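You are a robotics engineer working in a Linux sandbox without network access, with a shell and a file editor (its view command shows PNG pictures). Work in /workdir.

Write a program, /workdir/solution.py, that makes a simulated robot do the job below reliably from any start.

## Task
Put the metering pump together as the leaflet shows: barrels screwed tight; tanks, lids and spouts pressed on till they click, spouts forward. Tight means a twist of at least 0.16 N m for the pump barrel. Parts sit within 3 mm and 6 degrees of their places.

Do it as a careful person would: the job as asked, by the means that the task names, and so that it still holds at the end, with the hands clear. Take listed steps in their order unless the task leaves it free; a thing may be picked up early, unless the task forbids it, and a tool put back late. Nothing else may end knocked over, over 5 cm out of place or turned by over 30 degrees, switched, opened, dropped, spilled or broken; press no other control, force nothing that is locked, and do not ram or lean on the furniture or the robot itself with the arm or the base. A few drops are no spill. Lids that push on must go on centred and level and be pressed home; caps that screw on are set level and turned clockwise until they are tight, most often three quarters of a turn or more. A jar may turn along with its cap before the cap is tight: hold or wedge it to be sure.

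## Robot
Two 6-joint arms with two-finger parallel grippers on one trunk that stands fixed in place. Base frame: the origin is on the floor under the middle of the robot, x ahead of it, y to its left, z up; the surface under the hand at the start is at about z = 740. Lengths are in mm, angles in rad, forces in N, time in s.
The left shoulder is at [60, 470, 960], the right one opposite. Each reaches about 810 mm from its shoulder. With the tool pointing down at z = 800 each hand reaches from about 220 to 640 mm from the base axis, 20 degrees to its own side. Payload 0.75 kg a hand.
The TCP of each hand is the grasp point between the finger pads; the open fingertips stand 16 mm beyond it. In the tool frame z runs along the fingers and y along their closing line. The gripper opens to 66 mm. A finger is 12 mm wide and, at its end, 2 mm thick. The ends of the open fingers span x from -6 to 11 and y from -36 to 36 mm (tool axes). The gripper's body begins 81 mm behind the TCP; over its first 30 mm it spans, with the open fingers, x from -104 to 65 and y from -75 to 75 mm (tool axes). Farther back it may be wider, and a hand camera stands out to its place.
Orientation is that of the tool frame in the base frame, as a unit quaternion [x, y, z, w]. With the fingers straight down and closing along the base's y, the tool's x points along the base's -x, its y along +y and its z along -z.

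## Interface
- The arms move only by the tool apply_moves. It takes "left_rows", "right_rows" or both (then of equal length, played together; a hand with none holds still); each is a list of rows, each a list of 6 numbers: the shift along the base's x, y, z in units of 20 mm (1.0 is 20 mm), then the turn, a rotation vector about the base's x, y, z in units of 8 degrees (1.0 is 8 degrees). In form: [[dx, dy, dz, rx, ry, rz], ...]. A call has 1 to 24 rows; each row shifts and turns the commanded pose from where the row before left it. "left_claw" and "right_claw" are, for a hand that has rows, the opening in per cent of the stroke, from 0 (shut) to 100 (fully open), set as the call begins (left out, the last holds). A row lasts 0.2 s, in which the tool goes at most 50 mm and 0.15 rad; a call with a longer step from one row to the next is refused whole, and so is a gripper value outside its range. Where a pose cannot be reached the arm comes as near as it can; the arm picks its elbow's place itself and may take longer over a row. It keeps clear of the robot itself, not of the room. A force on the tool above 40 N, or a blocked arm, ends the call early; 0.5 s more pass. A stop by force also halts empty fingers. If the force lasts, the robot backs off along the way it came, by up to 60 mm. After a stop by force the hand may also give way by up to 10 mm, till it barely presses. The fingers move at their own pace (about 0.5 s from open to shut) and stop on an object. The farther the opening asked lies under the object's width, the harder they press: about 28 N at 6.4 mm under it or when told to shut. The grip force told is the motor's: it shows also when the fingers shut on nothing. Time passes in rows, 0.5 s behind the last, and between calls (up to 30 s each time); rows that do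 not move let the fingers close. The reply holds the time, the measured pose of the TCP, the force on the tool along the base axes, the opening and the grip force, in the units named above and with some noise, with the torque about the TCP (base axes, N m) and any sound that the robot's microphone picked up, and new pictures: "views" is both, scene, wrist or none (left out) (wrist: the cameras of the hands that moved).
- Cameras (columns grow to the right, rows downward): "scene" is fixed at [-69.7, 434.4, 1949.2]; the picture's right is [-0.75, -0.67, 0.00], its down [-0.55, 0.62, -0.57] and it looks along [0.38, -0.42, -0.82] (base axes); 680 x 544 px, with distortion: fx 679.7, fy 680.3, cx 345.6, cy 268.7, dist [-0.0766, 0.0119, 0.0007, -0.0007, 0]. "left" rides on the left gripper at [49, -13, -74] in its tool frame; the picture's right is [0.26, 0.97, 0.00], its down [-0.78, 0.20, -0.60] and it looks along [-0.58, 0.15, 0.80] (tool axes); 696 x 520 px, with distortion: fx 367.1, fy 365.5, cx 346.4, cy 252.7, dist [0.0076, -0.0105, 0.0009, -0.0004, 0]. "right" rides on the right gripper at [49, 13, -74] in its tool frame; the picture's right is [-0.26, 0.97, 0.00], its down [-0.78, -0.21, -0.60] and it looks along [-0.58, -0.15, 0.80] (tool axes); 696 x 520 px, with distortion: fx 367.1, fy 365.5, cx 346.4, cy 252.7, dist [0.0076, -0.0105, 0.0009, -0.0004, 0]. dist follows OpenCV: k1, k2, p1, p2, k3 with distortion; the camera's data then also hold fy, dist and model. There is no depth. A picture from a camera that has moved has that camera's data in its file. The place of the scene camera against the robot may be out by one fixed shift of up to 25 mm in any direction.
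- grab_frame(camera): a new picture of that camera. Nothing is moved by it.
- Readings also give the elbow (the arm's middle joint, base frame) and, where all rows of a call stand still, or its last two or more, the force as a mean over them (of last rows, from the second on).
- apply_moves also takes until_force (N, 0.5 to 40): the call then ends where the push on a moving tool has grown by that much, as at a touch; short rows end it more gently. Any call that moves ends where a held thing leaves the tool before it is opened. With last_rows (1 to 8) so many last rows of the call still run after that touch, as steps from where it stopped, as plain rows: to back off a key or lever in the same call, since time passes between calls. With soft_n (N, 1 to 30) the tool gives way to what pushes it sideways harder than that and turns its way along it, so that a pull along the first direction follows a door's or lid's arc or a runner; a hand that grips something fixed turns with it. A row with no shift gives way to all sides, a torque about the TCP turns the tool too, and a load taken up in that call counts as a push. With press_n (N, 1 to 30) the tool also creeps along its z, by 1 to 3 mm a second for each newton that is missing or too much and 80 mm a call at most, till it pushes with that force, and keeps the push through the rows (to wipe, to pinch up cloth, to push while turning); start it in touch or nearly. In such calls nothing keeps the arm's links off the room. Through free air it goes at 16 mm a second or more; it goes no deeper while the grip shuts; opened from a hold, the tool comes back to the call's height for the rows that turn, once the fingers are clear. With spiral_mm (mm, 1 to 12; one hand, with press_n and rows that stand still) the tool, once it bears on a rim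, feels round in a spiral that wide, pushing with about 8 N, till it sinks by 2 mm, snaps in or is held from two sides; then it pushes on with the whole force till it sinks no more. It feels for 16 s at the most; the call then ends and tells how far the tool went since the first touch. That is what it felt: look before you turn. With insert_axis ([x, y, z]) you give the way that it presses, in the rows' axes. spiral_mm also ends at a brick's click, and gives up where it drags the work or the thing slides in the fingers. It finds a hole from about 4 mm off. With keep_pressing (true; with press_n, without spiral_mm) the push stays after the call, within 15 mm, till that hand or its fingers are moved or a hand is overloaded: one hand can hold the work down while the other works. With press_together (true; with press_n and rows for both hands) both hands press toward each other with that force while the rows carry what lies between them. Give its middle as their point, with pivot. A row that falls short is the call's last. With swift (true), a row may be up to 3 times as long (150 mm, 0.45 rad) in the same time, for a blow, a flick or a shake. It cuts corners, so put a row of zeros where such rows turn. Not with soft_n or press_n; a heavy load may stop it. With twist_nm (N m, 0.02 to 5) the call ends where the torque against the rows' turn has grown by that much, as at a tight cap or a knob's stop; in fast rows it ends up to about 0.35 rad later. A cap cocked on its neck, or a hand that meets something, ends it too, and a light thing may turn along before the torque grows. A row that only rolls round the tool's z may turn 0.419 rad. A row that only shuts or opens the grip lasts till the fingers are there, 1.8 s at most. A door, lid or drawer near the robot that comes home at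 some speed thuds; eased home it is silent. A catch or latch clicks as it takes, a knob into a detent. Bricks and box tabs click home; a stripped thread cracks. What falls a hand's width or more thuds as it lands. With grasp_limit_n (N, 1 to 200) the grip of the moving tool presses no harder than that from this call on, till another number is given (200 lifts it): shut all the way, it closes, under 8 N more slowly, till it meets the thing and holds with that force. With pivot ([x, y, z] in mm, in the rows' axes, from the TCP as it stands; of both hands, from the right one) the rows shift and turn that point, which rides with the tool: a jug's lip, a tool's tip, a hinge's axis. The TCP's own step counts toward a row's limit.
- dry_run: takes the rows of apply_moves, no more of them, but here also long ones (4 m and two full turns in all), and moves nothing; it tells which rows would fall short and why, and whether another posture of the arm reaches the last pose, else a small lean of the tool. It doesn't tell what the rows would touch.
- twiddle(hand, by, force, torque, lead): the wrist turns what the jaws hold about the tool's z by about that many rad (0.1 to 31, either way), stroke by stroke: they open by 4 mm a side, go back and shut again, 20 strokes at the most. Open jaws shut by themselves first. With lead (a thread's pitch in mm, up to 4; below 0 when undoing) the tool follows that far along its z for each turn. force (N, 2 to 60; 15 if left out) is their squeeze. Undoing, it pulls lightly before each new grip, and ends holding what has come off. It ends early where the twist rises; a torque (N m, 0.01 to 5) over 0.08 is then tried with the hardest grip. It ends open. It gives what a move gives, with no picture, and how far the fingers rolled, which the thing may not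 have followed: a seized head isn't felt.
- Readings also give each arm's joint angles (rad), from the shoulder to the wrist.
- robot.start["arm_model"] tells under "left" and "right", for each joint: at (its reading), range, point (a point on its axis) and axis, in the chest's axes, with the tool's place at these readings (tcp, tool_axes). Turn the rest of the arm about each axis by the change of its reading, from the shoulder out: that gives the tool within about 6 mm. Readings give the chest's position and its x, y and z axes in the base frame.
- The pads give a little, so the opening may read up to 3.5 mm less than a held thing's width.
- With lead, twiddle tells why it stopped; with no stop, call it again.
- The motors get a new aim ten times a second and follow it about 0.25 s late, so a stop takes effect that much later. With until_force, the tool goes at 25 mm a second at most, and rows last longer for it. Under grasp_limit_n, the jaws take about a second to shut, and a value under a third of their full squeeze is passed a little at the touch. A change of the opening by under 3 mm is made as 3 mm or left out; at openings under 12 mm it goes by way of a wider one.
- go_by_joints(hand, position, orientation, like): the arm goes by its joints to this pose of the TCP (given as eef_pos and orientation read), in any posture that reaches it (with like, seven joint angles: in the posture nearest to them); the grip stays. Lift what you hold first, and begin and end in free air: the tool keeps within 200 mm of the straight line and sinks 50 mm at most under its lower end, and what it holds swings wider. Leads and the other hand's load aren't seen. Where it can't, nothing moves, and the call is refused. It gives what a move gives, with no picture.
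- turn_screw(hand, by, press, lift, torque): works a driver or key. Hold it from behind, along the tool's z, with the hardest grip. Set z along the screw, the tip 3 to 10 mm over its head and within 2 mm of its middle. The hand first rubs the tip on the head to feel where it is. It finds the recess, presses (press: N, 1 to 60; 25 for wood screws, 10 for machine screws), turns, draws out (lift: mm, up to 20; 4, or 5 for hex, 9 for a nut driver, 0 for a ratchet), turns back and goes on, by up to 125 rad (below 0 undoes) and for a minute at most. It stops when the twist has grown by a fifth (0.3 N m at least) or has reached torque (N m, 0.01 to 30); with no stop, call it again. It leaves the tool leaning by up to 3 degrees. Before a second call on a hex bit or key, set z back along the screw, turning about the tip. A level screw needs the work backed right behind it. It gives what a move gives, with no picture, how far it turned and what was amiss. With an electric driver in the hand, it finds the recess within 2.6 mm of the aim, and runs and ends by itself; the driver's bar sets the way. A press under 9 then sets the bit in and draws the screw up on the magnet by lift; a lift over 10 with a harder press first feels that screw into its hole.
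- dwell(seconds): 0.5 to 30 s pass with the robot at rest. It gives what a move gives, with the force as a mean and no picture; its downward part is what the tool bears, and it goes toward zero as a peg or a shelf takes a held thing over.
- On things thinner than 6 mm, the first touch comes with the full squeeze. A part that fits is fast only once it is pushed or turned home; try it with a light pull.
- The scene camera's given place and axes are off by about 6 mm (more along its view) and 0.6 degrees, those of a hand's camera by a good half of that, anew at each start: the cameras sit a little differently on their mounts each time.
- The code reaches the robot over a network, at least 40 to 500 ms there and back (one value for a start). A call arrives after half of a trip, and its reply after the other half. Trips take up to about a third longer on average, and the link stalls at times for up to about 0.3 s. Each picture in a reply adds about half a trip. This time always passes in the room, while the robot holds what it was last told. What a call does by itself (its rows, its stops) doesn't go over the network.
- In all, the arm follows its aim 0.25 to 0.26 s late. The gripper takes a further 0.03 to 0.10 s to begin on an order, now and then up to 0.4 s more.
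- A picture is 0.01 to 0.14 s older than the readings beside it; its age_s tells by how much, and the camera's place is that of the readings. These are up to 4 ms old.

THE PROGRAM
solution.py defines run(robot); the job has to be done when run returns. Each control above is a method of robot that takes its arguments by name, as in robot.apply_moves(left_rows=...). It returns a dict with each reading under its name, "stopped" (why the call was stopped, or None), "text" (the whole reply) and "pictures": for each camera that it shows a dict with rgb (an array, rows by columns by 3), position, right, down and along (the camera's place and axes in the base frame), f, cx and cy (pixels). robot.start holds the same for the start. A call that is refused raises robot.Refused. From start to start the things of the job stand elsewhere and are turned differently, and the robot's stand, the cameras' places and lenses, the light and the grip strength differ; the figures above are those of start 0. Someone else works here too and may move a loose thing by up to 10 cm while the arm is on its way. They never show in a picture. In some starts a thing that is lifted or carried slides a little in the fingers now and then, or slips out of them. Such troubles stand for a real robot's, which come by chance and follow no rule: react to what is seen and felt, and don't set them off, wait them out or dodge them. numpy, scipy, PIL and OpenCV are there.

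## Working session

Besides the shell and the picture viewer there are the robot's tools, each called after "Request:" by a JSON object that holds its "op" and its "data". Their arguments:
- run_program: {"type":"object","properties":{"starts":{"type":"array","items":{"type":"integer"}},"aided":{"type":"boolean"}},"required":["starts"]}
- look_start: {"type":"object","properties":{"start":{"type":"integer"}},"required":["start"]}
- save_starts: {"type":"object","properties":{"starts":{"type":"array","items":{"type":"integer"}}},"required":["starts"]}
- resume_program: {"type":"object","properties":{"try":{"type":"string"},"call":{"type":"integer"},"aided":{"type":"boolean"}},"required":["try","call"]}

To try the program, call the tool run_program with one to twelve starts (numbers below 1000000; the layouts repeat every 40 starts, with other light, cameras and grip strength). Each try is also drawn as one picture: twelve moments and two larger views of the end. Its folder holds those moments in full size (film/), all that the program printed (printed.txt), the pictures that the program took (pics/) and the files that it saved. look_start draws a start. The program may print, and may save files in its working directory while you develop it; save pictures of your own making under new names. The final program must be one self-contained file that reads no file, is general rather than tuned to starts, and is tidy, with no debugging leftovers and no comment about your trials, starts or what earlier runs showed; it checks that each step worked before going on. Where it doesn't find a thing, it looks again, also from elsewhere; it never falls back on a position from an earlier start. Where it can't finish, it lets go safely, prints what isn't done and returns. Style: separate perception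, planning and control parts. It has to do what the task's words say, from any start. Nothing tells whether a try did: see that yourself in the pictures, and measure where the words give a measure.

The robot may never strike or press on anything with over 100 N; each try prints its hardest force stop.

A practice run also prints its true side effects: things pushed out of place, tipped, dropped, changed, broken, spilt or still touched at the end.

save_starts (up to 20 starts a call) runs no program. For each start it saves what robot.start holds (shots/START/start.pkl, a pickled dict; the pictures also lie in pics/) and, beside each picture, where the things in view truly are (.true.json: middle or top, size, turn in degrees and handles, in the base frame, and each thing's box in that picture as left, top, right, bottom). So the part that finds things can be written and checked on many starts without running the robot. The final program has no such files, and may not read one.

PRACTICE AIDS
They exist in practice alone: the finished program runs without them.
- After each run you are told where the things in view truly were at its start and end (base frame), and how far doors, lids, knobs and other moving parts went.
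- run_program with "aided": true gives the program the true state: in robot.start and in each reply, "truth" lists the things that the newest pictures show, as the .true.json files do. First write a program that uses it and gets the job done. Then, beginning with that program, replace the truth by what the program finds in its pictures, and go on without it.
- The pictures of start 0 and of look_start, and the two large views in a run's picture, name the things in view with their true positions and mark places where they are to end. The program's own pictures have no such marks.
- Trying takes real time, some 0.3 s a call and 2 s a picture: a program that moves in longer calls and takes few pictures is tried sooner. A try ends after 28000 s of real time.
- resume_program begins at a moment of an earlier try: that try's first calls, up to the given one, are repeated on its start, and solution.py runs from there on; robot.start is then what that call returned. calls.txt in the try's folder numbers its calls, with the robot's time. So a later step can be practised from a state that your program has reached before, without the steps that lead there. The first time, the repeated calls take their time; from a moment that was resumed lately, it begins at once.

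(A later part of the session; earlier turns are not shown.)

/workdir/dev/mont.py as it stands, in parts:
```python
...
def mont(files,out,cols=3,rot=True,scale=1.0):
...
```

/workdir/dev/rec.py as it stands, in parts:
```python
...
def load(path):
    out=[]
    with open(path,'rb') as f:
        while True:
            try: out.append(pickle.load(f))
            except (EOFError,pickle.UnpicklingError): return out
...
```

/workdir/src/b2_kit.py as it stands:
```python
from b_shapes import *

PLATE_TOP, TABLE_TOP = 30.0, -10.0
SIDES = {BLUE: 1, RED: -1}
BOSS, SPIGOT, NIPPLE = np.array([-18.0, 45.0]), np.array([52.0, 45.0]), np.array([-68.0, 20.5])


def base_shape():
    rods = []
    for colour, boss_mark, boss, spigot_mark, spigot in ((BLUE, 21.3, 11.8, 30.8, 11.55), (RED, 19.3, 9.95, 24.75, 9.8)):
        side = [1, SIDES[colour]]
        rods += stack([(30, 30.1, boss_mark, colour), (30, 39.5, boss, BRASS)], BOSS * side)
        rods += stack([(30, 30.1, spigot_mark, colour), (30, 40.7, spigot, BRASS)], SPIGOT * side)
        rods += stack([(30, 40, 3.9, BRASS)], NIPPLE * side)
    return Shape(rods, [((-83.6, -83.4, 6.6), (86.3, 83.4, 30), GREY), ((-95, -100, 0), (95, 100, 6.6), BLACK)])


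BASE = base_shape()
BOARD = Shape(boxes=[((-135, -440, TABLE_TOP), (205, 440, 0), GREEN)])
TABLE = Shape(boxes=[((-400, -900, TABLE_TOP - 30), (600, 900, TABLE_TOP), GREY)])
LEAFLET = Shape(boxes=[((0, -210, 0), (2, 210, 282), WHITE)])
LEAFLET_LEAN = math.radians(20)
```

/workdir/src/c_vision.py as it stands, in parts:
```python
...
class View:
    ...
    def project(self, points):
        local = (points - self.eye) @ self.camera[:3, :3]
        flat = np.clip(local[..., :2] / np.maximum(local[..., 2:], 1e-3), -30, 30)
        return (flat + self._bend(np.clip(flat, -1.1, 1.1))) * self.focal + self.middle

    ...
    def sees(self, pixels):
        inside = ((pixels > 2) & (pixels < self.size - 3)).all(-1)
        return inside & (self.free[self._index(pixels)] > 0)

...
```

```bash
cd /workdir && cat src/c_vision.py src/d_finding.py
```

```text
from b2_kit import *
# =============================================================================================
# Perception: pictures, outlines and pose fitting
# =============================================================================================

BOARD_TINT = np.array([-0.22, -0.17])      # log(R/G) and log(B/G) of the board in white light
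FINGER = [np.array(hull) for hull in (     # convex hulls in tool axes, y from the jaw's opening
    [(5.3, 0, 16), (-4.7, 0, 16), (5, 1, 16), (-4, 1, 16), (17, 6.5, -37), (16.4, 23.8, -36.4),
     (-30.7, 7.5, -58.9), (-12, 20, -25), (0, 9.2, -59.4)],
    [(17, 6.3, -39), (22.5, 26, -43.3), (24, 9, -48), (25.1, 25, -47.7), (27, 10, -56), (25, 24.9, -54.5),
     (24, 11, -64), (17.4, 24.6, -62.1), (5, 11, -75), (2.7, 28.3, -72.3), (0, 7, -36), (0, 26, -36)])]


class Lighting:
    """How the green board looks to one camera; it gives the white point and the exposure."""

    def __init__(self):
        self.tint, self.level = BOARD_TINT, math.log(100)

    def update(self, red, blue, level):
        green, warm = -0.8 * red - 0.6 * blue, 0.6 * red - 0.8 * blue
        board = (green > 0.16) & (green < 0.5) & (np.abs(warm) < 0.3) & (level > math.log(45))
        if board.mean() > 0.03:
            self.tint = np.array([np.median(red[board]), np.median(blue[board])])
            self.level = np.median(level[board])


def material_maps(rgb, lighting):
    """For each pixel, how well it matches each material (0 to 1)."""
    logs = np.log(cv2.GaussianBlur(rgb, (0, 0), 0.8) + 8)
    red, blue, level = logs[..., 0] - logs[..., 1], logs[..., 2] - logs[..., 1], logs.max(2)
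    lighting.update(red[::4, ::4], blue[::4, ::4], level[::4, ::4])
    white = (lighting.tint - BOARD_TINT).astype(np.float32)
    red, blue, level = red - white[0], blue - white[1], level - np.float32(lighting.level)
    maps = np.zeros((UNKNOWN + 1, *level.shape), np.float32)
    maps[BLUE] = ramp(blue, 0.10, 0.26) * ramp(-red, 0.05, 0.2)
    maps[RED] = ramp(red + 0.6 * blue, 0.14, 0.32)
    maps[BRASS] = ramp(-blue - np.maximum(red, 0), 0.27, 0.45)
    rest = np.clip(1 - maps.sum(0), 0, 1)
    maps[WOOD] = rest * ramp(0.6 * red - 0.8 * blue, 0.2, 0.34)
    maps[GREEN] = (rest - maps[WOOD]) * ramp(-0.8 * red - 0.6 * blue, 0.10, 0.19) * ramp(level, -1.3, -0.9)
    neutral = rest - maps[WOOD] - maps[GREEN]
    maps[BLACK] = np.maximum(neutral * ramp(-level, 0.15, 0.55), ramp(-level, 1.0, 1.4))
    maps[WHITE] = neutral * ramp(level, -0.3, 0.1)
    maps[GREY] = neutral * ramp(level, -0.9, -0.5)
    return maps


class View:
    """One picture with the best known pose of its camera."""

    def __init__(self, picture, camera, lighting):
        self.rgb = np.asarray(picture["rgb"], np.float32)
        self.size = np.array(self.rgb.shape[1::-1])
        self.focal = np.array([picture["f"], picture.get("fy", picture["f"])])
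        self.middle = np.array([picture["cx"], picture["cy"]])
        self.lens = np.array(picture.get("dist", np.zeros(5)), float)
        self.camera = camera
        self.maps = (material_maps(self.rgb, lighting) * 255).astype(np.uint8)
        self.free = np.ones(self.rgb.shape[:2], np.uint8)

    @property
    def eye(self):
        return self.camera[:3, 3]

    def project(self, points):
        local = (points - self.eye) @ self.camera[:3, :3]
        flat = np.clip(local[..., :2] / np.maximum(local[..., 2:], 1e-3), -30, 30)
        return (flat + self._bend(np.clip(flat, -1.1, 1.1))) * self.focal + self.middle

    def rays(self, pixels):
        bent = (pixels - self.middle) / self.focal
        flat = bent - self._bend(bent - self._bend(bent))
        return unit(np.c_[flat, np.ones(len(flat))]) @ self.camera[:3, :3].T

    def _bend(self, flat):
        k1, k2, p1, p2, k3 = self.lens
        x, y = flat[..., 0], flat[..., 1]
        r2 = x * x + y * y
        radial = r2 * (k1 + r2 * (k2 + r2 * k3))
        return np.stack([x * radial + 2 * p1 * x * y + p2 * (r2 + 2 * x * x),
                         y * radial + 2 * p2 * x * y + p1 * (r2 + 2 * y * y)], -1)

    def _index(self, pixels):
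        at = np.clip(np.rint(pixels), 0, self.size - 1).astype(int)
        return at[..., 1], at[..., 0]

    def sees(self, pixels):
        inside = ((pixels > 2) & (pixels < self.size - 3)).all(-1)
        return inside & (self.free[self._index(pixels)] > 0)

    def match(self, material, pixels):
        return self.maps[(material, *self._index(pixels))] / np.float32(255)

    def finger_outlines(self, tool, opening):
        for hull, side in itertools.product(FINGER, (1, -1)):
            corners = self.project(move(tool, (hull + Y * opening / 2) * [1, side, 1]))
            yield cv2.convexHull(corners.astype(np.float32))[:, 0]

    def hide_fingers(self, tool, opening):
        self.free[:] = 1
        for outline in self.finger_outlines(tool, opening):
            cv2.fillConvexPoly(self.free, np.rint(outline).astype(np.int32), 0)
        self.free = cv2.erode(self.free, np.ones((7, 7), np.uint8))


def cast(scene, eye, rays):
    """Depth, material, body and piece that each ray meets in a list of (shape, pose)."""
    depth = np.full(len(rays), np.inf)
    material, body, piece = np.full(len(rays), UNKNOWN), np.full(len(rays), -1), np.full(len(rays), -1)
    for k, (shape, T) in enumerate(scene):
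        to_centre = move(T, shape.centre) - eye
        near = np.flatnonzero(to_centre @ to_centre - (rays @ to_centre) ** 2 < (shape.bound + 1) ** 2)
        if len(near):
            reach, hit = shape.cast(move(inverse(T), eye), rays[near] @ T[:3, :3])
            first = reach < depth[near]
            near, hit = near[first], hit[first]
            depth[near], material[near], body[near], piece[near] = reach[first], shape.material[hit], k, hit
    return depth, material, body, piece


@dataclass
class Outline:
    points: np.ndarray      # in the shape's frame
    pixels: np.ndarray
    normals: np.ndarray     # in the picture, pointing out of the piece
    inner: np.ndarray       # materials on both sides
    outer: np.ndarray
    weight: np.ndarray


def visible_outline(view, shape, T, others):
    """The edges of a shape that should show in a view as borders between materials."""
    points, steps, pieces = shape.edges(move(inverse(T), view.eye))
    pixels = view.project(move(T, points))
    tangents = view.project(move(T, points + steps * 0.01)) - pixels
    keep = view.sees(pixels)
    points, pixels, tangents, pieces = points[keep], pixels[keep], tangents[keep] * 100, pieces[keep]
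    normals = unit(tangents[:, ::-1] * [1, -1])
    probes = np.vstack([pixels, pixels + normals * 0.8, pixels - normals * 0.8])
    depth, material, body, piece = (
        a.reshape(3, -1) for a in cast([(shape, T), *others], view.eye, view.rays(probes)))
    own = (body == 0) & (piece == pieces)
    keep = (own[1] != own[2]) & (material[1] != material[2])
    keep &= depth[0] > np.linalg.norm(move(T, points) - view.eye, axis=1) - 1.5
    normals[own[1]] *= -1
    inner, outer = np.where(own[1], material[1:], material[:0:-1])
    weight = np.minimum(np.linalg.norm(tangents, axis=1) / 4, 1)
    return Outline(points[keep], pixels[keep], normals[keep], inner[keep], outer[keep], weight[keep])


def find_edges(view, outline, reach):
    """Offset of the best matching edge along each normal (px), and how clear it is (0 to 1)."""
    offsets = np.arange(-reach - 4, reach + 5)
    probes = outline.pixels[:, None] + outline.normals[:, None] * offsets[:, None]
    tangents = outline.normals[:, None, ::-1] * [1, -1]
    colours = sum(cv2.remap(view.rgb, (probes + tangents * k).astype(np.float32), None, cv2.INTER_LINEAR)
                  for k in (-1, 0, 1)) / 3

    def at(values, shift):
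        return values[:, 4 + shift:len(offsets) - 4 + shift]

    def sides(material):
        match = view.match(material[:, None], probes)
        return (at(match, -2) + at(match, -3)) / 2, (at(match, 2) + at(match, 3)) / 2

    step = (at(colours, 1) - at(colours, -1)) + 0.4 * (at(colours, 2) - at(colours, -2))
    slope = np.linalg.norm(step, axis=2)
    (inner_in, inner_out), (outer_in, outer_out) = sides(outline.inner), sides(outline.outer)
    contrast = np.clip(np.maximum(inner_in - inner_out, (outer_out - outer_in) * (0.5 + inner_in / 2)), 0, 1)
    clear = (contrast + 0.2 * inner_in) / 1.2 * slope / (slope + 15) * at(view.sees(probes), 0)
    clear[:, 1:-1] *= (slope[:, 1:-1] >= slope[:, :-2]) & (slope[:, 1:-1] >= slope[:, 2:])
    score = clear * np.exp(-0.5 * (offsets[4:-4] / reach) ** 2)
    best, rows = score[:, 1:-1].argmax(1) + 1, np.arange(len(score))
    before, peak, after = (slope[rows, best + k] for k in (-1, 0, 1))
    fraction = np.clip(0.5 * (after - before) / np.maximum(2 * peak - before - after, 1e-3), -0.5, 0.5)
    return best - reach + fraction, clear[rows, best]


@dataclass
class Fit:
    pose: np.ndarray
    information: np.ndarray     # inverse covariance of a step about the shape's origin
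    found: float                # weight of the edges that were found where the shape has them
    expected: float             # weight of the edges that should show

    @property
    def share(self):
        return self.found / max(self.expected, 1e-9)


def edge_equations(view, T, outline, reach):
    """Linear equations (rows, offsets, weights) that the edges of one view put on a step of T."""
    offsets, clear = find_edges(view, outline, reach)
    points = move(T, outline.points)
    slopes = np.stack([((view.project(points + axis * 0.01) - outline.pixels) * outline.normals).sum(1)
                       for axis in (X, Y, Z)], 1) * 100
    return np.c_[slopes, np.cross(points - T[:3, 3], slopes)], offsets, outline.weight * ramp(clear, 0.03, 0.5)


def fit_pose(views, shape, start, prior, others=(), reaches=(12, 8, 5, 3, 3), guess=None):
    """Moves a shape onto its edges in the views. The prior is an information matrix about start."""
    T, fit = start if guess is None else guess, Fit(start, np.zeros((6, 6)), 0.0, 0.0)
    for reach in reaches:
        outlines = [(view, visible_outline(view, shape, T, others)) for view in views]
        equations = [edge_equations(view, T, line, reach) for view, line in outlines if len(line.points)]
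        if not equations:
            break
        rows, offsets, weights = map(np.concatenate, zip(*equations))
        away, step = difference(T, start), np.zeros(6)
        for scale in np.geomspace(reach, max(reach / 6, 0.5), 6):
            trust = weights / (1 + ((offsets - rows @ step) / scale) ** 2) ** 2
            information = (rows.T * trust) @ rows / max(scale, 1) ** 2
            step = np.linalg.solve(information + prior, (rows.T * trust) @ offsets / max(scale, 1) ** 2 - prior @ away)
        T = displaced(T, step)
        fit = Fit(T, information, float(weights[np.abs(offsets - rows @ step) < 1.2].sum()),
                  float(sum(line.weight.sum() for _, line in outlines)))
    return fit


def spread(shift, turn):
    """An information matrix from standard deviations (mm and degrees, one or three of each)."""
    return np.diag(np.r_[np.ones(3) * shift, np.radians(np.ones(3) * turn)] ** -2.0)


from c_vision import *
# =============================================================================================
# Perception: finding things
# =============================================================================================


def search_base(view, height, middle, span, yaws):
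    """The level pose, with the plate's top at a height, in which the base's coloured marks fit a view best."""
    cell, half = 3.0, 30
    marks = np.mgrid[-half:half + 1, -half:half + 1].reshape(2, -1).T * cell
    count = int(span / cell) + half
    ground = middle + np.mgrid[-count:count + 1, -count:count + 1].transpose(1, 2, 0) * cell
    pixels = view.project(np.dstack([ground, np.full(ground.shape[:2], height)]))
    blue, red, green = (view.match(material, pixels) * view.sees(pixels) for material in (BLUE, RED, GREEN))
    best = (-np.inf, None)
    for yaw in yaws:
        points = np.c_[marks @ rot_z(yaw)[:2, :2], np.full(len(marks), PLATE_TOP)]
        seen = cast([(BASE, pose())], Z * 1e4, unit(points - Z * 1e4))[1].reshape(2 * half + 1, -1)
        plate = (seen == GREY).astype(np.float32)
        score = sum(cv2.matchTemplate(found.astype(np.float32), (seen == material) * share - plate * blame, cv2.TM_CCORR)
                    for found, material, share, blame in
                    ((blue, BLUE, np.float32(1), 0.3), (red, RED, np.float32(1), 0.3), (green, GREEN, np.float32(0), 0.15)))
        row, column = np.unravel_index(score.argmax(), score.shape)
        share = score.max() / np.isin(seen, (BLUE, RED)).sum()
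        if share > best[0]:
            best = share, pose([*ground[row + half, column + half], height - PLATE_TOP], rot_z(yaw))
    return best
```

```bash
cd /workdir && cat src/e_kinematics.py src/f_space.py src/g_control.py
```

```text
from d_finding import *
# =============================================================================================
# Kinematics and its calibration
# =============================================================================================

UPPER_ARM, FOREARM, HAND, ELBOW_KINK = 305.8, 300.0, 199.7, 0.196
LOWEST = np.array([-2.9, -1.7, 0.54, -2.9, 0.35, -2.9])      # joint ranges, clear of singular postures
HIGHEST = np.array([2.9, 1.19, 2.75, 2.9, 2.05, 2.9])
JOINT_SIGNS = {"left": np.array([-1, 1, 1, -1, 1, -1]), "right": np.ones(6)}


def arm_chain(q):
    """The joints' points and axes and the tool's pose, from the shoulder."""
    R = rot_z(q[0])
    axes = [Z, R[:, 1], R[:, 1]]
    elbow = R @ rot_y(q[1] + ELBOW_KINK)[:, 2] * UPPER_ARM
    R = R @ rot_y(q[1] + q[2])
    wrist = elbow + R[:, 2] * FOREARM
    R = R @ rot_z(q[3])
    axes += [R[:, 2], R[:, 1]]
    R = R @ rot_y(q[4]) @ rot_z(q[5])
    return np.array([0 * Z, 0 * Z, elbow, wrist, wrist, wrist]), np.array([*axes, R[:, 2]]), \
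        pose(wrist + R[:, 2] * HAND, R)


def jacobian(q):
    points, axes, tool = arm_chain(q)
    return np.vstack([np.cross(axes, tool[:3, 3] - points).T, axes.T])


def weight_torques(q):
    """What the arm's own weight puts on each joint (N mm)."""
    points, axes, tool = arm_chain(q)
    torques = np.zeros(6)
    for joints, weight, centre in ((2, 7.85, points[2] * 2 / 3), (3, 7.36, 0.4 * points[2] + 0.6 * points[3]),
                                   (6, 7.36, move(tool, [-5, 0, -120]))):
        torques[:joints] -= weight * np.cross(axes, centre - points)[:joints, 2]
    return torques


def arm_joints(tools):
    """Joint angles for one or many tool poses from the shoulder; nan where out of reach."""
    wrist = tools[..., :3, 3] - tools[..., :3, 2] * HAND
    azimuth, radius = np.arctan2(wrist[..., 1], wrist[..., 0]), np.hypot(wrist[..., 0], wrist[..., 1])
    cosine = ((wrist ** 2).sum(-1) - UPPER_ARM ** 2 - FOREARM ** 2) / (2 * UPPER_ARM * FOREARM)
    bend = np.arccos(np.where(cosine < 1, cosine, np.nan))
    lean = np.arctan2(radius, wrist[..., 2]) - np.arctan2(FOREARM * np.sin(bend), UPPER_ARM + FOREARM * cosine)
    ca, sa, cs, ss = np.cos(azimuth), np.sin(azimuth), np.cos(lean + bend), np.sin(lean + bend)
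    forearm = np.stack([np.stack(axis, -1) for axis in
                        ((ca * cs, sa * cs, -ss), (-sa, ca, 0 * ca), (ca * ss, sa * ss, cs))], -2)
    M = forearm @ tools[..., :3, :3]
    return np.stack([azimuth, lean - ELBOW_KINK, bend + ELBOW_KINK, np.arctan2(M[..., 1, 2], M[..., 0, 2]),
                     np.arccos(np.clip(M[..., 2, 2], -1, 1)), np.arctan2(M[..., 2, 1], -M[..., 2, 0])], -1)


def in_range(q):
    return ((q > LOWEST) & (q < HIGHEST)).all(-1)


class Kinematics:
    """Where an arm's tool and camera truly are for its joint readings, learnt from views of the base.

    The world is the pump base's frame, with its origin on the board under the base's middle.
    """

    DOUBT = np.r_[0.01, 0.01, 0.01, 0.05, 0.05, 0.05,      # joint offsets
                  40, 40, 10, 0.01, 0.01, 0.1,             # the shoulder's pose
                  3, 3, 3, 0.006, 0.006, 0.004]            # the camera's mount

    def __init__(self, shoulder, mount):
        self.given, self.errors, self.sightings = (shoulder, mount), np.zeros(18), []
        self.offsets, self.shoulder, self.mount = self._model(self.errors)

    def _model(self, errors):
        return errors[:6], displaced(self.given[0], errors[6:12]), displaced(self.given[1], errors[12:])

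    def tool(self, q):
        return self.shoulder @ arm_chain(q + self.offsets)[2]

    def camera(self, q):
        return self.tool(q) @ self.mount

    def links(self, q):
        """The places of the shoulder, the elbow and the wrist."""
        return move(self.shoulder, arm_chain(q + self.offsets)[0][1:4])

    def solve(self, tools):
        return arm_joints(inverse(self.shoulder) @ tools) - self.offsets

    def learn(self, q, base_from_camera, information):
        noise = 4 * np.linalg.inv(information) + np.linalg.inv(spread(0.2, 0.05))
        self.sightings.append((q, base_from_camera, np.linalg.cholesky(np.linalg.inv(noise)).T))
        self.errors = self.DOUBT * least_squares(self._misfit, self.errors / self.DOUBT, loss="soft_l1",
                                                 f_scale=2.5, max_nfev=8).x
        self.offsets, self.shoulder, self.mount = self._model(self.errors)

    def _misfit(self, scaled):
        offsets, shoulder, mount = self._model(scaled * self.DOUBT)
        return np.concatenate([scaled] + [
            weight @ difference(shoulder @ arm_chain(q + offsets)[2] @ mount @ base, pose())
            for q, base, weight in self.sightings])
from e_kinematics import *
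# =============================================================================================
# Planning: clearance and paths
# =============================================================================================


def box_corners(low, high):
    return np.array(list(itertools.product(*zip(low, high))), float)


class Hulls:
    """Convex pieces of the hand's half with y above 0; the other half is their mirror image."""

    def __init__(self, pieces):
        planes = [np.unique(ConvexHull(corners).equations.round(4), axis=0) for corners in pieces]
        self.corners, self.planes = np.vstack(pieces), np.vstack(planes)
        self.starts = np.cumsum([0] + [len(p) for p in planes[:-1]])

    def distance(self, points):
        beyond = self.planes[:, :3] @ points.T + self.planes[:, 3:]
        return np.maximum.reduceat(beyond, self.starts).min(initial=np.inf)


FINGERS = Hulls([*FINGER, np.array([(-34, 7, -62), (27, 9, -55), (27, 26, -55), (-28, 26, -62),
                                    *box_corners((-24, 10, -81), (22, 30, -80))])])
PALM = Hulls([box_corners((-23, -75, -104), (23, 75, -78)),
              box_corners((-30, -28, -215), (28, 28, -100)),
              np.vstack([box_corners((44, -25, -94), (66, 25, -72)), box_corners((20, -8, -108), (24, 8, -92))]),
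              np.vstack([box_corners((-104, -24, -135), (-60, 24, -86)), box_corners((-26, -18, -152), (-22, 18, -122))])])
FOREARM_RADIUS = 38.0


def hand_distances(points, opening):
    """How far points in tool axes are from the fingers and from the rest of the hand."""
    points = points[(np.abs(points - [-20, 0, -100]) < [130, 115, 155]).all(1)]
    points[:, 1] = np.abs(points[:, 1])
    return FINGERS.distance(points - Y * opening / 2), PALM.distance(points)


class Space:
    """The things that a hand has to keep clear of."""

    FAR = 35.0

    def __init__(self, bodies):
        self.points = np.vstack([move(T, shape.surface) for shape, T in bodies])
        boxes = [(inverse(T), low, high) for shape, T in bodies for low, high in zip(shape.low, shape.high)]
        self.frames, self.low, self.high = map(np.array, zip(*boxes))

    def _box_distance(self, points):
        local = self.frames[:, :3, :3] @ points.T + self.frames[:, :3, 3:]
        return np.maximum(self.low[..., None] - local, local - self.high[..., None]).max(1).min()

    def hand_clearances(self, tool, opening):
        """Clearance of the fingers and of the rest of the hand."""
        distances = hand_distances(move(inverse(tool), self.points), opening)
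        corners = FINGERS.corners + Y * opening / 2
        corners = np.vstack([corners, corners * [1, -1, 1]]), PALM.corners
        return [min(d, self._box_distance(move(tool, c)), self.FAR) for d, c in zip(distances, corners)]

    def part_clearance(self, shape, T):
        local = move(inverse(T), self.points)
        local = local[((local - shape.centre) ** 2).sum(1) < (shape.bound + self.FAR) ** 2]
        return min(shape.distance(local).min(initial=self.FAR), self._box_distance(move(T, shape.surface[::2])))

    def forearm_clearance(self, elbow, wrist):
        span, out = elbow - wrist, self.points - wrist
        along = np.clip(out @ span / (span @ span), 0, 1)
        return min(np.linalg.norm(out - along[:, None] * span, axis=1).min(),
                   self._box_distance(wrist[None])) - FOREARM_RADIUS

    def clearance(self, kinematics, q, opening, load=None):
        """Clearance of the arm in a posture; load is a held shape and its pose in tool axes."""
        tool = kinematics.tool(q)
        gaps = [*self.hand_clearances(tool, opening), self.forearm_clearance(*kinematics.links(q)[1:])]
        return min(gaps + ([self.part_clearance(load[0], tool @ load[1])] if load else []))


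def line(kinematics, start, end, step=8.0):
    """Postures along the straight way between two tool poses; None if it leaves the arm's reach."""
    change = difference(end, start)
    count = int(max(np.linalg.norm(change[:3]), 200 * np.linalg.norm(change[3:])) / step) + 1
    path = kinematics.solve(np.array([displaced(start, change * (k + 1) / count) for k in range(count)]))
    return path if in_range(path).all() and np.abs(np.diff(path, axis=0)).max(initial=0) < 0.5 else None


def sweep(start, end, step=35.0):
    """Postures between two postures, about a step (mm) apart at the hand."""
    count = int(np.linalg.norm((end - start) * [600, 600, 450, 220, 220, 200]) / step) + 1
    return np.linspace(start, end, count + 1)[1:]


def route(kinematics, space, start, end, opening, load=None):
    """Postures to sweep through, one after the other, for a clear way from start to end; or None."""

    def gap(q):
        return space.clearance(kinematics, q, opening, load)

    def clear(first, last, margin):
        return all(gap(q) > margin for q in sweep(first, last, 15.0)[:-1])

    def exits(q):
        """Ways out of a posture, up or back, with what they cost."""
        tool, margin, found = kinematics.tool(q), min(gap(q) - 3, 12), [(0, q)]
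        inward = unit((kinematics.shoulder - tool)[:3, 3] * [1, 1, 0])
        for way, extra in ((Z, 0), (-tool[:3, 2], 20), (unit(Z + inward), 40), (inward, 80)):
            last = q
            for distance in (40, 80, 130, 190):
                via = kinematics.solve(shifted(tool, way * distance))
                if not (in_range(via) and clear(last, via, margin) and gap(via) > margin):
                    break
                found.append((distance + extra, via))
                last = via
        return [(cost, via) for cost, via in found if gap(via) > 14]

    if min(gap(start), gap(end)) > 20 and clear(start, end, 20):
        return [end]
    pairs = sorted(itertools.product(exits(start), exits(end)), key=lambda pair: pair[0][0] + pair[1][0])
    for margin in (22, 12):
        for (out, first), (back, last) in pairs:
            if min(gap(first), gap(last)) > margin and clear(first, last, margin):
                return [first] * (out > 0) + [last] + [end] * (back > 0)
    return None


def hand_attitudes(azimuths, pitches):
    """Tool axes that lean from straight down by each pitch toward each azimuth."""
    return np.array([rot_z(azimuth) @ rot_y(-pitch) @ DOWN for azimuth in azimuths for pitch in pitches])


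def posture_cost(q):
    """Low for postures in the middle of the ranges, with the wrist little twisted."""
    cost = 0.5 * q[..., 3] ** 2 + 0.12 * q[..., 5] ** 2 + 3 * ramp(-q[..., 4], -0.7, -0.3) + 3 * ramp(-q[..., 2], -0.8, -0.4)
    return np.where(in_range(q), cost, np.inf)


def viewpoint(kinematics, space, target, distance, opening, load=None, turn=0.0, pitch=0.0):
    """A clear posture from which the camera sees a target beside the fingers; or None.

    The hand is as nearly as it can be turned and pitched as asked against the arm's plane.
    """
    out = target - kinematics.shoulder[:3, 3]
    turns, pitches = np.radians(np.arange(-120, 121, 15)), np.radians(np.arange(-30, 61, 7.5))
    tools = np.tile(pose(), (len(turns) * len(pitches), 1, 1))
    tools[:, :3, :3] = hand_attitudes(math.atan2(out[1], out[0]) + turns, pitches)
    spot = move(kinematics.mount, unit(np.array([0, -0.33, 1])) * distance)
    tools[:, :3, 3] = target - tools[:, :3, :3] @ spot
    postures = kinematics.solve(tools)
    cost = 0.3 * posture_cost(postures) + (2 * (turns[:, None] - turn) ** 2 + 6 * (pitches - pitch) ** 2).ravel()
    for k in np.argsort(cost)[:np.isfinite(cost).sum()]:
        if space.clearance(kinematics, postures[k], opening, load) > 24:
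            return postures[k]
    return None
from f_space import *
# =============================================================================================
# Control: moving an arm with soft joints
# =============================================================================================

FULL_OPENING = 66.0


class Trouble(Exception):
    """A step that did not work."""


def camera_pose(picture):
    axes = np.array([picture["right"], picture["down"], picture["along"]]).T
    return pose(picture["position"], Rotation.from_matrix(axes).as_matrix())


class Arm:
    """Sends an arm along postures. The commands lead each joint by its friction and its load."""

    STIFFNESS = np.array([90, 300, 700, 100, 300, 50]) * 1000.0       # N mm per rad
    FRICTION = np.array([2, 7.5, 5, 2, 3, 2]) / 1000                  # rad of lag without a load
    GEAR_LOSS = np.array([0, 0.48, 0.6, 0, 0, 0])                     # more lag, as a share of the sag

    def __init__(self, robot, hand):
        self.robot, self.hand, start = robot, hand, robot.start
        self.origin = np.round(np.add(start["chest position"], start["arm_model"][hand]["point"][1]))
        self._read(start)
        mount = inverse(shifted(arm_chain(self.q)[2], self.origin)) @ camera_pose(start["pictures"][hand])
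        self.kinematics = Kinematics(pose(self.origin), mount)
        self.lighting = Lighting()
        self.sounds = []
        self._let_be()

    @property
    def tool(self):
        return self.kinematics.tool(self.q)

    def _read(self, reply):
        """Takes in the readings; the pose reading adds a digit to the joint readings."""
        self.reply, hand = reply, self.hand
        coarse = np.array(reply[f"{hand}_joint angles"])[[0, 1, 3, 4, 5, 6]] * JOINT_SIGNS[hand]
        read = pose(reply[f"{hand}_eef_pos"] - self.origin, Rotation.from_quat(reply[f"{hand}_orientation"]).as_matrix())
        weight, slopes = spread(0.06, 0.04), jacobian(coarse)
        self.q = coarse + np.linalg.solve(slopes.T @ weight @ slopes + np.eye(6) / 0.0005 ** 2,
                                          slopes.T @ weight @ difference(read, arm_chain(coarse)[2]))
        self.opening = reply[f"{hand}_gripper_width"]
        self.force = np.array(reply.get(f"{hand}_mean force", reply[f"{hand}_wrist_force"]))
        self.torque = np.array(reply[f"{hand}_wrist_torque"])

    def _let_be(self):
        """The robot's command now is the one that holds the arm where it stands."""
        self.wanted, self.way = self.q, np.zeros(6)
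        self.aim = self._aim_at(self.q, 0 * Z)

    def _aim_at(self, q, push):
        sag = weight_torques(q) / self.STIFFNESS
        load = jacobian(q)[:3].T @ (self.kinematics.shoulder[:3, :3].T @ push) / self.STIFFNESS
        return arm_chain(q - sag + load + self.way * (self.FRICTION + self.GEAR_LOSS * np.abs(sag)))[2]

    def _rows_to(self, aim):
        step = difference(aim, self.aim)
        count = int(max(np.linalg.norm(step[:3]) / 48, np.linalg.norm(step[3:]) / 0.145)) + 1
        self.aim = aim
        return [(np.r_[step[:3] / 20, np.degrees(step[3:]) / 8] / count).tolist()] * count

    def _send(self, rows, **options):
        while rows:
            cut = len(rows) if len(rows) <= 24 else min(24, len(rows) - 4)
            batch, rows = rows[:cut], rows[cut:]
            extras = {key: value for key, value in options.items() if key != "views" or not rows}
            self._read(self.robot.apply_moves(**{f"{self.hand}_rows": batch}, **extras))
            text = self.reply["text"]
            self.sounds += [line for line in text.splitlines() if "sound" in line]
            if self.reply["stopped"] or "out of reach" in text:
                self._let_be()
                raise Trouble(f"the {self.hand} arm was stopped ({self.reply['stopped'] or 'out of reach'})")

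    def follow(self, path, push=0 * Z, touching=False, rest=1, **options):
        """Goes through the postures. Unless the hand touches something, its lag is learnt at the end."""
        rows, reached = [], self.wanted if touching else self.q
        for k, q in enumerate(path):
            back = ((q - reached) * self.way <= 0) & (np.abs(q - reached) > 1e-3)
            self.way = np.where(back, np.sign(q - reached), self.way)
            if k == 0 and back[1:3].any():
                rows += self._rows_to(self._aim_at(reached, push))
            rows += self._rows_to(self._aim_at(q, push))
            reached = np.where((q - reached) * self.way > 0, q, reached)
        self.wanted = path[-1]
        self._send(rows + [[0.0] * 6] * rest, **options)
        if not touching:
            lag = difference(self._aim_at(self.q, push), self.aim)
            self.aim = displaced(self.aim, lag * [1, 1, 1, 0.6, 0.6, 0.6])

    def glide(self, tool, step=8.0, **options):
        """Goes straight to a tool pose."""
        start = self.kinematics.tool(self.wanted) if options.get("touching") else self.tool
        path = line(self.kinematics, start, tool, step)
        if path is None:
            raise Trouble(f"a place is out of the {self.hand} arm's reach")
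        self.follow(path, **options)

    def set_opening(self, opening, **options):
        self._send([[0.0] * 6] * 2, **{f"{self.hand}_claw": min(100.0, 100 * opening / FULL_OPENING)}, **options)

    def look(self):
        """A view from the hand's camera, with the arm at rest."""
        self._send([[0.0] * 6], views="wrist")
        view = View(self.reply["pictures"][self.hand], self.kinematics.camera(self.q), self.lighting)
        view.hide_fingers(self.tool, self.opening)
        view.arm, view.posture = self, self.q
        return view
```

```bash
cd /workdir && cat dev/exp7.py dev/rec.py dev/views1.py dev/dims.py dev/util.py; ls runs /tmp/*.pkl
```

```text
import sys; sys.path.insert(0,'/workdir/dev')
from rec import *
from g_control import *
def run(robot):
    robot=Recorder(robot); arms=[Arm(robot,h) for h in('left','right')]; out=open('views.pkl','wb')
    truth={(t['name'],tuple(t['centre'])):t for t in robot.start['truth']}
    def park(a):
        s=1 if a.hand=='left' else -1
        return arm_joints(pose(rot_z(s*0.3)@[330,0,130],rot_z(s*0.3)@DOWN))
    for a in arms: a.follow(sweep(a.q,park(a)),**{a.hand+'_claw':100})
    p=robot.grab_frame(camera='scene')['pictures']['scene']; truth.update({(t['name'],tuple(t['centre'])):t for t in robot.truth})
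    v=View(p,camera_pose(p),Lighting()); s,B=search_base(v,780,np.array([480,0]),330,np.radians(np.arange(-180,180,6))); print(s,B[:3,3])
    for a in arms: a.kinematics=Kinematics(inverse(B)@a.kinematics.shoulder,a.kinematics.mount)
    guard=Shape(boxes=[((0,-450,0),(2,450,282),WHITE)]); lid=Shape(boxes=[((-150,-450,0),(260,450,100),UNKNOWN)])
    space=Space([(lid,pose()),(guard,pose([205,0,-10],rot_y(LEAFLET_LEAN)))])
    def travel(a,q):
        r=route(a.kinematics,space,a.q,q,66)
        if r is None: print('no route'); return False
        for k,via in enumerate(r): a.follow(sweep(a.q,via),rest=0)
        return True
    def snap(a,tag):
        v=a.look(); pickle.dump(dict(tag=tag,hand=a.hand,q=a.q,opening=a.opening,n=robot.n-1),out); out.flush()
        truth.update({(t['name'],tuple(t['centre'])):t for t in robot.truth}); return v
    for a in arms:
        for turn,pitch,dist in((0,15,360),(-75,10,300),(75,10,300),(0,40,270),(35,-15,300),(-35,25,230)):
            q=viewpoint(a.kinematics,space,np.array([0,0,30.]),dist,66,None,np.radians(turn),np.radians(pitch))
            if q is None or not travel(a,q): print('skip',turn,pitch); continue
            v=snap(a,'base'); T=pose()
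            if len(a.kinematics.sightings)<4: s,T=search_base(v,30,np.zeros(2),90,np.radians(np.arange(-12,13,3)))
            f=fit_pose([v],BASE,T,spread(30,8),[(BOARD,T)],(25,16,10,6,4,3,3))
            print(a.hand,'s',round(s,2),round(f.share,2),round(f.found),difference(f.pose,pose())*[1,1,1,57,57,57],'err',(a.tool-a.kinematics.tool(q))[:3,3])
            if f.share>0.6: a.kinematics.learn(a.q,inverse(v.camera)@f.pose,f.information)
        print(a.kinematics.errors)
        s=1 if a.hand=='left' else -1
        for x,y in((-60,180),(-60,360),(40,360),(40,180),(170,180),(170,360)):
            q=viewpoint(a.kinematics,space,np.array([x,s*y,20.]),340,66,None,0,np.radians(5))
            if q is not None and travel(a,q): snap(a,'survey')
            else: print('no survey',x,y)
        Bt=[t['centre'] for t in truth.values() if t['name']=='pump base'][0]
        done=[]
        for t in list(truth.values()):
            c=np.array(t['centre'])-[Bt[0],Bt[1],750]
            if c[1]*s<100 or t['name'] in('pump leaflet',) or any(np.linalg.norm(c-d)<5 for d in done): continue
            done.append(c)
            for turn,pitch,dist in((-40,25,200),(40,5,210)):
                q=viewpoint(a.kinematics,space,c,dist,66,None,np.radians(turn),np.radians(pitch))
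                if q is None: q=viewpoint(a.kinematics,space,c,260,66,None,np.radians(turn),np.radians(pitch))
                if q is not None and travel(a,q): snap(a,t['name'])
                else: print('no view',t['name'],c)
        # convergence of small corrections
        q=viewpoint(a.kinematics,space,np.array([0,0,30.]),260,66); travel(a,q); T=a.tool; rng=np.random.default_rng(0)
        for i in range(3):
            T2=shifted(T,np.r_[rng.normal(0,5,2),40]); a.glide(T2,step=15)
            for dz in (20,8,6,4,2):
                T2=shifted(T,[0,0,dz]); a.glide(T2); print(dz,difference(a.tool,T2)*[1,1,1,57,57,57])
        a.follow(sweep(a.q,park(a)))
    robot.grab_frame(camera='scene')
    pickle.dump(([a.kinematics for a in arms],list(truth.values())),open('kin.pkl','wb'))
"dev only: records calls and views"
import sys,pickle,time,cv2,numpy as np
sys.path.insert(0,'/workdir/src')
np.set_printoptions(precision=2,suppress=True,linewidth=200)
class Recorder:
    def __init__(s,robot): s.robot=robot; s.Refused=robot.Refused; s.truth=robot.start.get('truth'); s.start=robot.start; s.f=open('calls.pkl','wb'); s.n=0; s.dump('start',{},robot.start)
    def dump(s,name,kw,r):
        d=dict(r); d['pictures']={c:{**p,'rgb':cv2.imencode('.png',np.ascontiguousarray(p['rgb']))[1]} for c,p in r.get('pictures',{}).items()}
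        pickle.dump((name,kw,d),s.f); s.f.flush(); s.n+=1
        if r.get('truth'): s.truth=r['truth']
    def __getattr__(s,name):
        def call(**kw):
            r=getattr(s.robot,name)(**kw); s.dump(name,kw,r); return r
        return call
def load(path):
    out=[]
    with open(path,'rb') as f:
        while True:
            try: out.append(pickle.load(f))
            except (EOFError,pickle.UnpicklingError): return out
def decode(d):
    return {**d,'pictures':{c:{**p,'rgb':cv2.imdecode(p['rgb'],1)} for c,p in d['pictures'].items()}}
class Replay:
    class Refused(Exception): pass
    class End(BaseException): pass
    def __init__(s,run): s.calls=load(f'/workdir/runs/{run}/calls.pkl'); s.start=decode(s.calls[0][2]); s.n=1; s.truth=s.start.get('truth')
    def __getattr__(s,name):
        def call(**kw):
            if s.n>=len(s.calls): raise s.End()
            n,k,d=s.calls[s.n]; s.n+=1
            if n!=name or set(k)!=set(kw): print('DIVERGED at',s.n-1,n,list(k),name,list(kw)); raise s.End()
            if d.get('truth'): s.truth=d['truth']
            return decode(d)
        return call
from rec import *
from util import draw,mont,json
from g_control import *
def get(run):
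    "views of an exp7 run with final calibration; truth in the base's frame"
    C=load(f'/workdir/runs/{run}/calls.pkl'); tags=load(f'/workdir/runs/{run}/views.pkl'); R=Replay(run); arms={h:Arm(R,h) for h in('left','right')}
    truth={}
    for n,k,d in C:
        for t in d.get('truth') or []: truth.setdefault((t['name'],round(t['centre'][0]/8),round(t['centre'][1]/8)),t)
    Bt=np.array([t['centre'] for t in truth.values() if t['name']=='pump base'][0]); Bt[2]=750
    for a in arms.values(): a.kinematics=Kinematics(shifted(a.kinematics.shoulder,-Bt),a.kinematics.mount)
    views=[]
    for t in tags:
        a=arms[t['hand']]; v=View(decode(C[t['n']][2])['pictures'][a.hand],a.kinematics.camera(t['q']),a.lighting); v.hide_fingers(a.kinematics.tool(t['q']),t['opening']); v.arm,v.posture,v.tag=a,t['q'],t['tag']; views.append(v)
        if t['tag']=='base':
            s,T=search_base(v,30,np.zeros(2),90,np.radians(np.arange(-12,13,3))); f=fit_pose([v],BASE,T,spread(30,8),[(BOARD,T)],(25,16,10,6,4,3,3))
            if f.share>0.6: a.kinematics.learn(t['q'],inverse(v.camera)@f.pose,f.information)
    for v in views:
        v.camera=v.arm.kinematics.camera(v.posture); v.hide_fingers(v.arm.kinematics.tool(v.posture),66); v.hand=v.arm.hand; v.kin=v.arm.kinematics; del v.arm
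    T=[{**t,'c':np.array(t['centre'])-Bt} for t in truth.values()]
    return views,T
if __name__=='__main__':
    for k in (5,4,6,8): pickle.dump(get(f'010_start{k}'),open(f'/tmp/v{k}.pkl','wb'))
    views,T=pickle.load(open('/tmp/v5.pkl','rb'))
    ims=[]
    for t in T:
        if t['name'] not in('yoke','spout','piston','strainer','tank lid'): continue
        vs=sorted([v for v in views if v.tag==t['name'] and v.sees(v.project(t['c']))],key=lambda v:np.linalg.norm(v.project(t['c'])-[346,132]))[:1]
        for v in vs:
            p=v.project(t['c']).astype(int); im=cv2.getRectSubPix((255*(v.rgb[:,:,::-1]/255)**0.7).astype(np.uint8),(170,190),tuple(p.astype(float))); ims.append(im)
    mont(ims[:8],'/tmp/m.png',4,True,2.3)
from util import *
from scipy.spatial import cKDTree
def fit_dims(make,D,free,obs,reaches=(6,5,4,3,3,2,2),prior=spread(30,8),sd=3.,verbose=True):
    "obs: list of [view,T,others,prior or None]; T is changed in place"
    D=dict(D); D0=dict(D)
    for reach in reaches:
        S=make(D); Ss=[]
        for k in free:
            for e in (1e-3,-1e-3):
                S2=make({**D,k:D[k]+e})
                if len(S2.edges(Z)[0])==len(S.edges(Z)[0]): break
            Ss.append((S2,e))
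        eq=[]
        for o in obs:
            v,T,others=o[:3]
            line=visible_outline(v,S,T,others)
            if len(line.points)<10: eq.append(None); continue
            rows,off,w=edge_equations(v,T,line,reach)
            eye=move(inverse(T),v.eye); P=S.edges(eye)[0]; idx=cKDTree(P).query(line.points)[1]
            G=np.stack([(((S2.edges(eye)[0][idx]-P[idx])/e@T[:3,:3].T)*rows[:,:3]).sum(1) for S2,e in Ss],1)
            eq.append((rows,G,off,w))
        dd=np.zeros(len(free)); steps=[np.zeros(6) for _ in obs]
        for scale in np.geomspace(reach,0.6,6):
            H=np.eye(len(free))/sd**2; g=-np.array([D[k]-D0[k] for k in free])/sd**2; keep=[]
            for e,s,o in zip(eq,steps,obs):
                if e is None: keep.append(None); continue
                rows,G,off,w=e; t=w/(1+((off-rows@s-G@dd)/scale)**2)**2
                A=np.linalg.inv((rows.T*t)@rows+(o[3] if len(o)>3 else prior)); B=(rows.T*t)@G; b=(rows.T*t)@off
                H+=(G.T*t)@G-B.T@A@B; g+=(G.T*t)@off-B.T@A@b; keep.append((A,B,b))
            dd=np.linalg.solve(H,g); steps=[np.zeros(6) if k is None else k[0]@(k[2]-k[1]@dd) for k in keep]
        for k,x in zip(free,dd): D[k]+=x
        for o,s in zip(obs,steps): o[1]=displaced(o[1],s)
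        found=sum(e[3][np.abs(e[2]-e[0]@s-e[1]@dd)<1].sum() for e,s in zip(eq,steps) if e is not None); tot=sum(e[3].sum() for e in eq if e is not None)
    sig=np.sqrt(np.diag(np.linalg.inv(H)))
    if verbose: print('found',round(found),'of',round(tot),' '.join(f'{k}={D[k]:.2f}({s:.2f})' for k,s in zip(free,sig)))
    return D
import sys,pickle,json,time
sys.path.insert(0,'/workdir/src'); sys.path.insert(0,'/workdir/dev')
from c_vision import *
from mont import mont
np.set_printoptions(precision=2,suppress=True,linewidth=200)
def campose(p): 
    return pose(p['position'],Rotation.from_matrix(np.array([p['right'],p['down'],p['along']]).T).as_matrix())
def readpose(r,h): return pose(r[h+'_eef_pos'],Rotation.from_quat(r[h+'_orientation']).as_matrix())
def loadpic(run,r,h):
    p=dict(r['pics'][h]); p['rgb']=cv2.imread(f'/workdir/runs/{run}/'+p['file'])[:,:,::-1]; return p
def draw(view,items,others=(),zoom=1,gamma=0.7,edges=True):
    im=np.ascontiguousarray((255*(view.rgb[:,:,::-1]/255)**gamma).astype(np.uint8))
    im[view.free==0]=im[view.free==0]//2+[40,0,40]
    if zoom!=1: im=cv2.resize(im,None,fx=zoom,fy=zoom,interpolation=cv2.INTER_CUBIC)
    for k,(s,T) in enumerate(items):
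        o=visible_outline(view,s,T,[*items[:k],*items[k+1:],*others])
        if not len(o.points): continue
        off,cl=find_edges(view,o,3)
        for p,f,c in zip(o.pixels,off,cl):
            cv2.circle(im,tuple(np.rint(((p+.5)*zoom-.5)*16).astype(int).tolist()),12,(0,255,0) if c>0.2 and abs(f)<1.2 else (0,255,255) if c>0.2 else (255,0,255),-1,cv2.LINE_AA,4)
    return im
/tmp/baseviews.pkl
/tmp/cams.pkl
/tmp/obs.pkl
/tmp/v4.pkl
/tmp/v5.pkl
/tmp/v6.pkl
/tmp/v8.pkl

runs:
003_start4
004_start5
005_start5
006_start13
007_start3
008_start5
009_start13
009_start24
009_start5
010_start10
010_start13
010_start4
010_start5
010_start6
010_start8
```

View /workdir/start0/pics/000_scene.png

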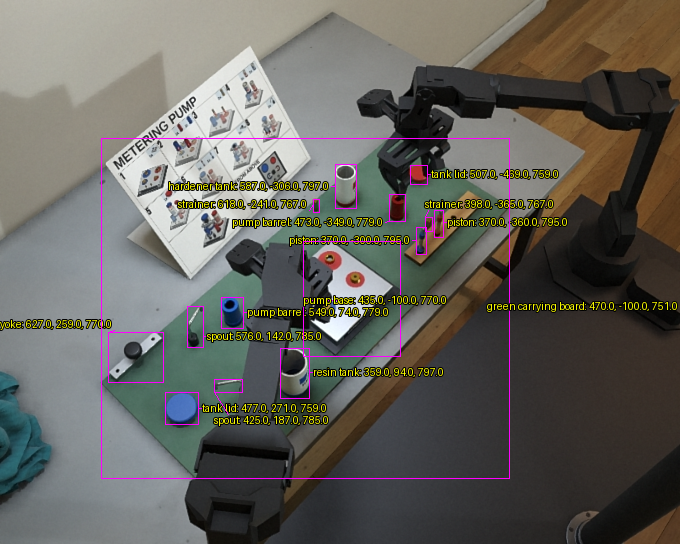

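```bash
cd /workdir/dev && cat mont.py && cat > crop3.py <<'EOF'
from views1 import *
names=sys.argv[2].split(',')
views,T=pickle.load(open(f'/tmp/v{sys.argv[1]}.pkl','rb'))
ims=[]
for t in T:
    if t['name'] not in names: continue
    vs=sorted([v for v in views if v.tag==t['name'] and v.sees(v.project(t['c']))],key=lambda v:np.linalg.norm(v.project(t['c'])-[346,132]))[:2]
    print(t)
    for v in vs:
        p=v.project(t['c']).astype(int); im=cv2.getRectSubPix((255*(v.rgb[:,:,::-1]/255)**0.7).astype(np.uint8),(170,190),tuple(p.astype(float))); ims.append(im)
mont(ims[:8],'/tmp/m.png',4,True,2.3)
EOF
python crop3.py 5 "pump barrel,tank lid"
```

```text
import sys,cv2,numpy as np
def mont(files,out,cols=3,rot=True,scale=1.0):
    ims=[]
    for f in files:
        im=cv2.imread(f) if isinstance(f,str) else f
        if rot: im=cv2.rotate(im,cv2.ROTATE_180)
        im=cv2.resize(im,None,fx=scale,fy=scale,interpolation=cv2.INTER_AREA if scale<1 else cv2.INTER_CUBIC)
        if isinstance(f,str): cv2.putText(im,f.split('/')[-1][:-4],(5,18),0,0.55,(0,255,255),1)
        ims.append(im)
    H=max(i.shape[0] for i in ims);W=max(i.shape[1] for i in ims)
    ims=[cv2.copyMakeBorder(i,0,H-i.shape[0],0,W-i.shape[1],0) for i in ims]
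    while len(ims)%cols: ims.append(ims[0]*0)
    cv2.imwrite(out,np.vstack([np.hstack(ims[i:i+cols]) for i in range(0,len(ims),cols)]))
if __name__=='__main__':
    mont(sys.argv[3:],'/tmp/m.png',int(sys.argv[1]),True,float(sys.argv[2]))
{'name': 'tank lid', 'centre': [563.0, 480.0, 759.0], 'size': [58.0, 58.0, 19.0], 'yaw': -4.0, 'tilt': 0, 'foot_top_z': [750.0, 769.0], 'c': array([178., 330.,   9.])}
{'name': 'pump barrel', 'centre': [416.0, 327.0, 779.0], 'size': [37.0, 35.0, 58.0], 'yaw': 138.0, 'tilt': 0, 'foot_top_z': [750.0, 808.0], 'c': array([ 31., 177.,  29.])}
{'name': 'tank lid', 'centre': [542.0, -205.0, 759.0], 'size': [46.0, 46.0, 19.0], 'yaw': -85.0, 'tilt': 0, 'foot_top_z': [750.0, 769.0], 'c': array([ 157., -355.,    9.])}
{'name': 'pump barrel', 'centre': [382.0, -105.0, 779.0], 'size': [33.0, 31.0, 58.0], 'yaw': -4.0, 'tilt': 0, 'foot_top_z': [750.0, 808.0], 'c': array([  -3., -255.,   29.])}
```

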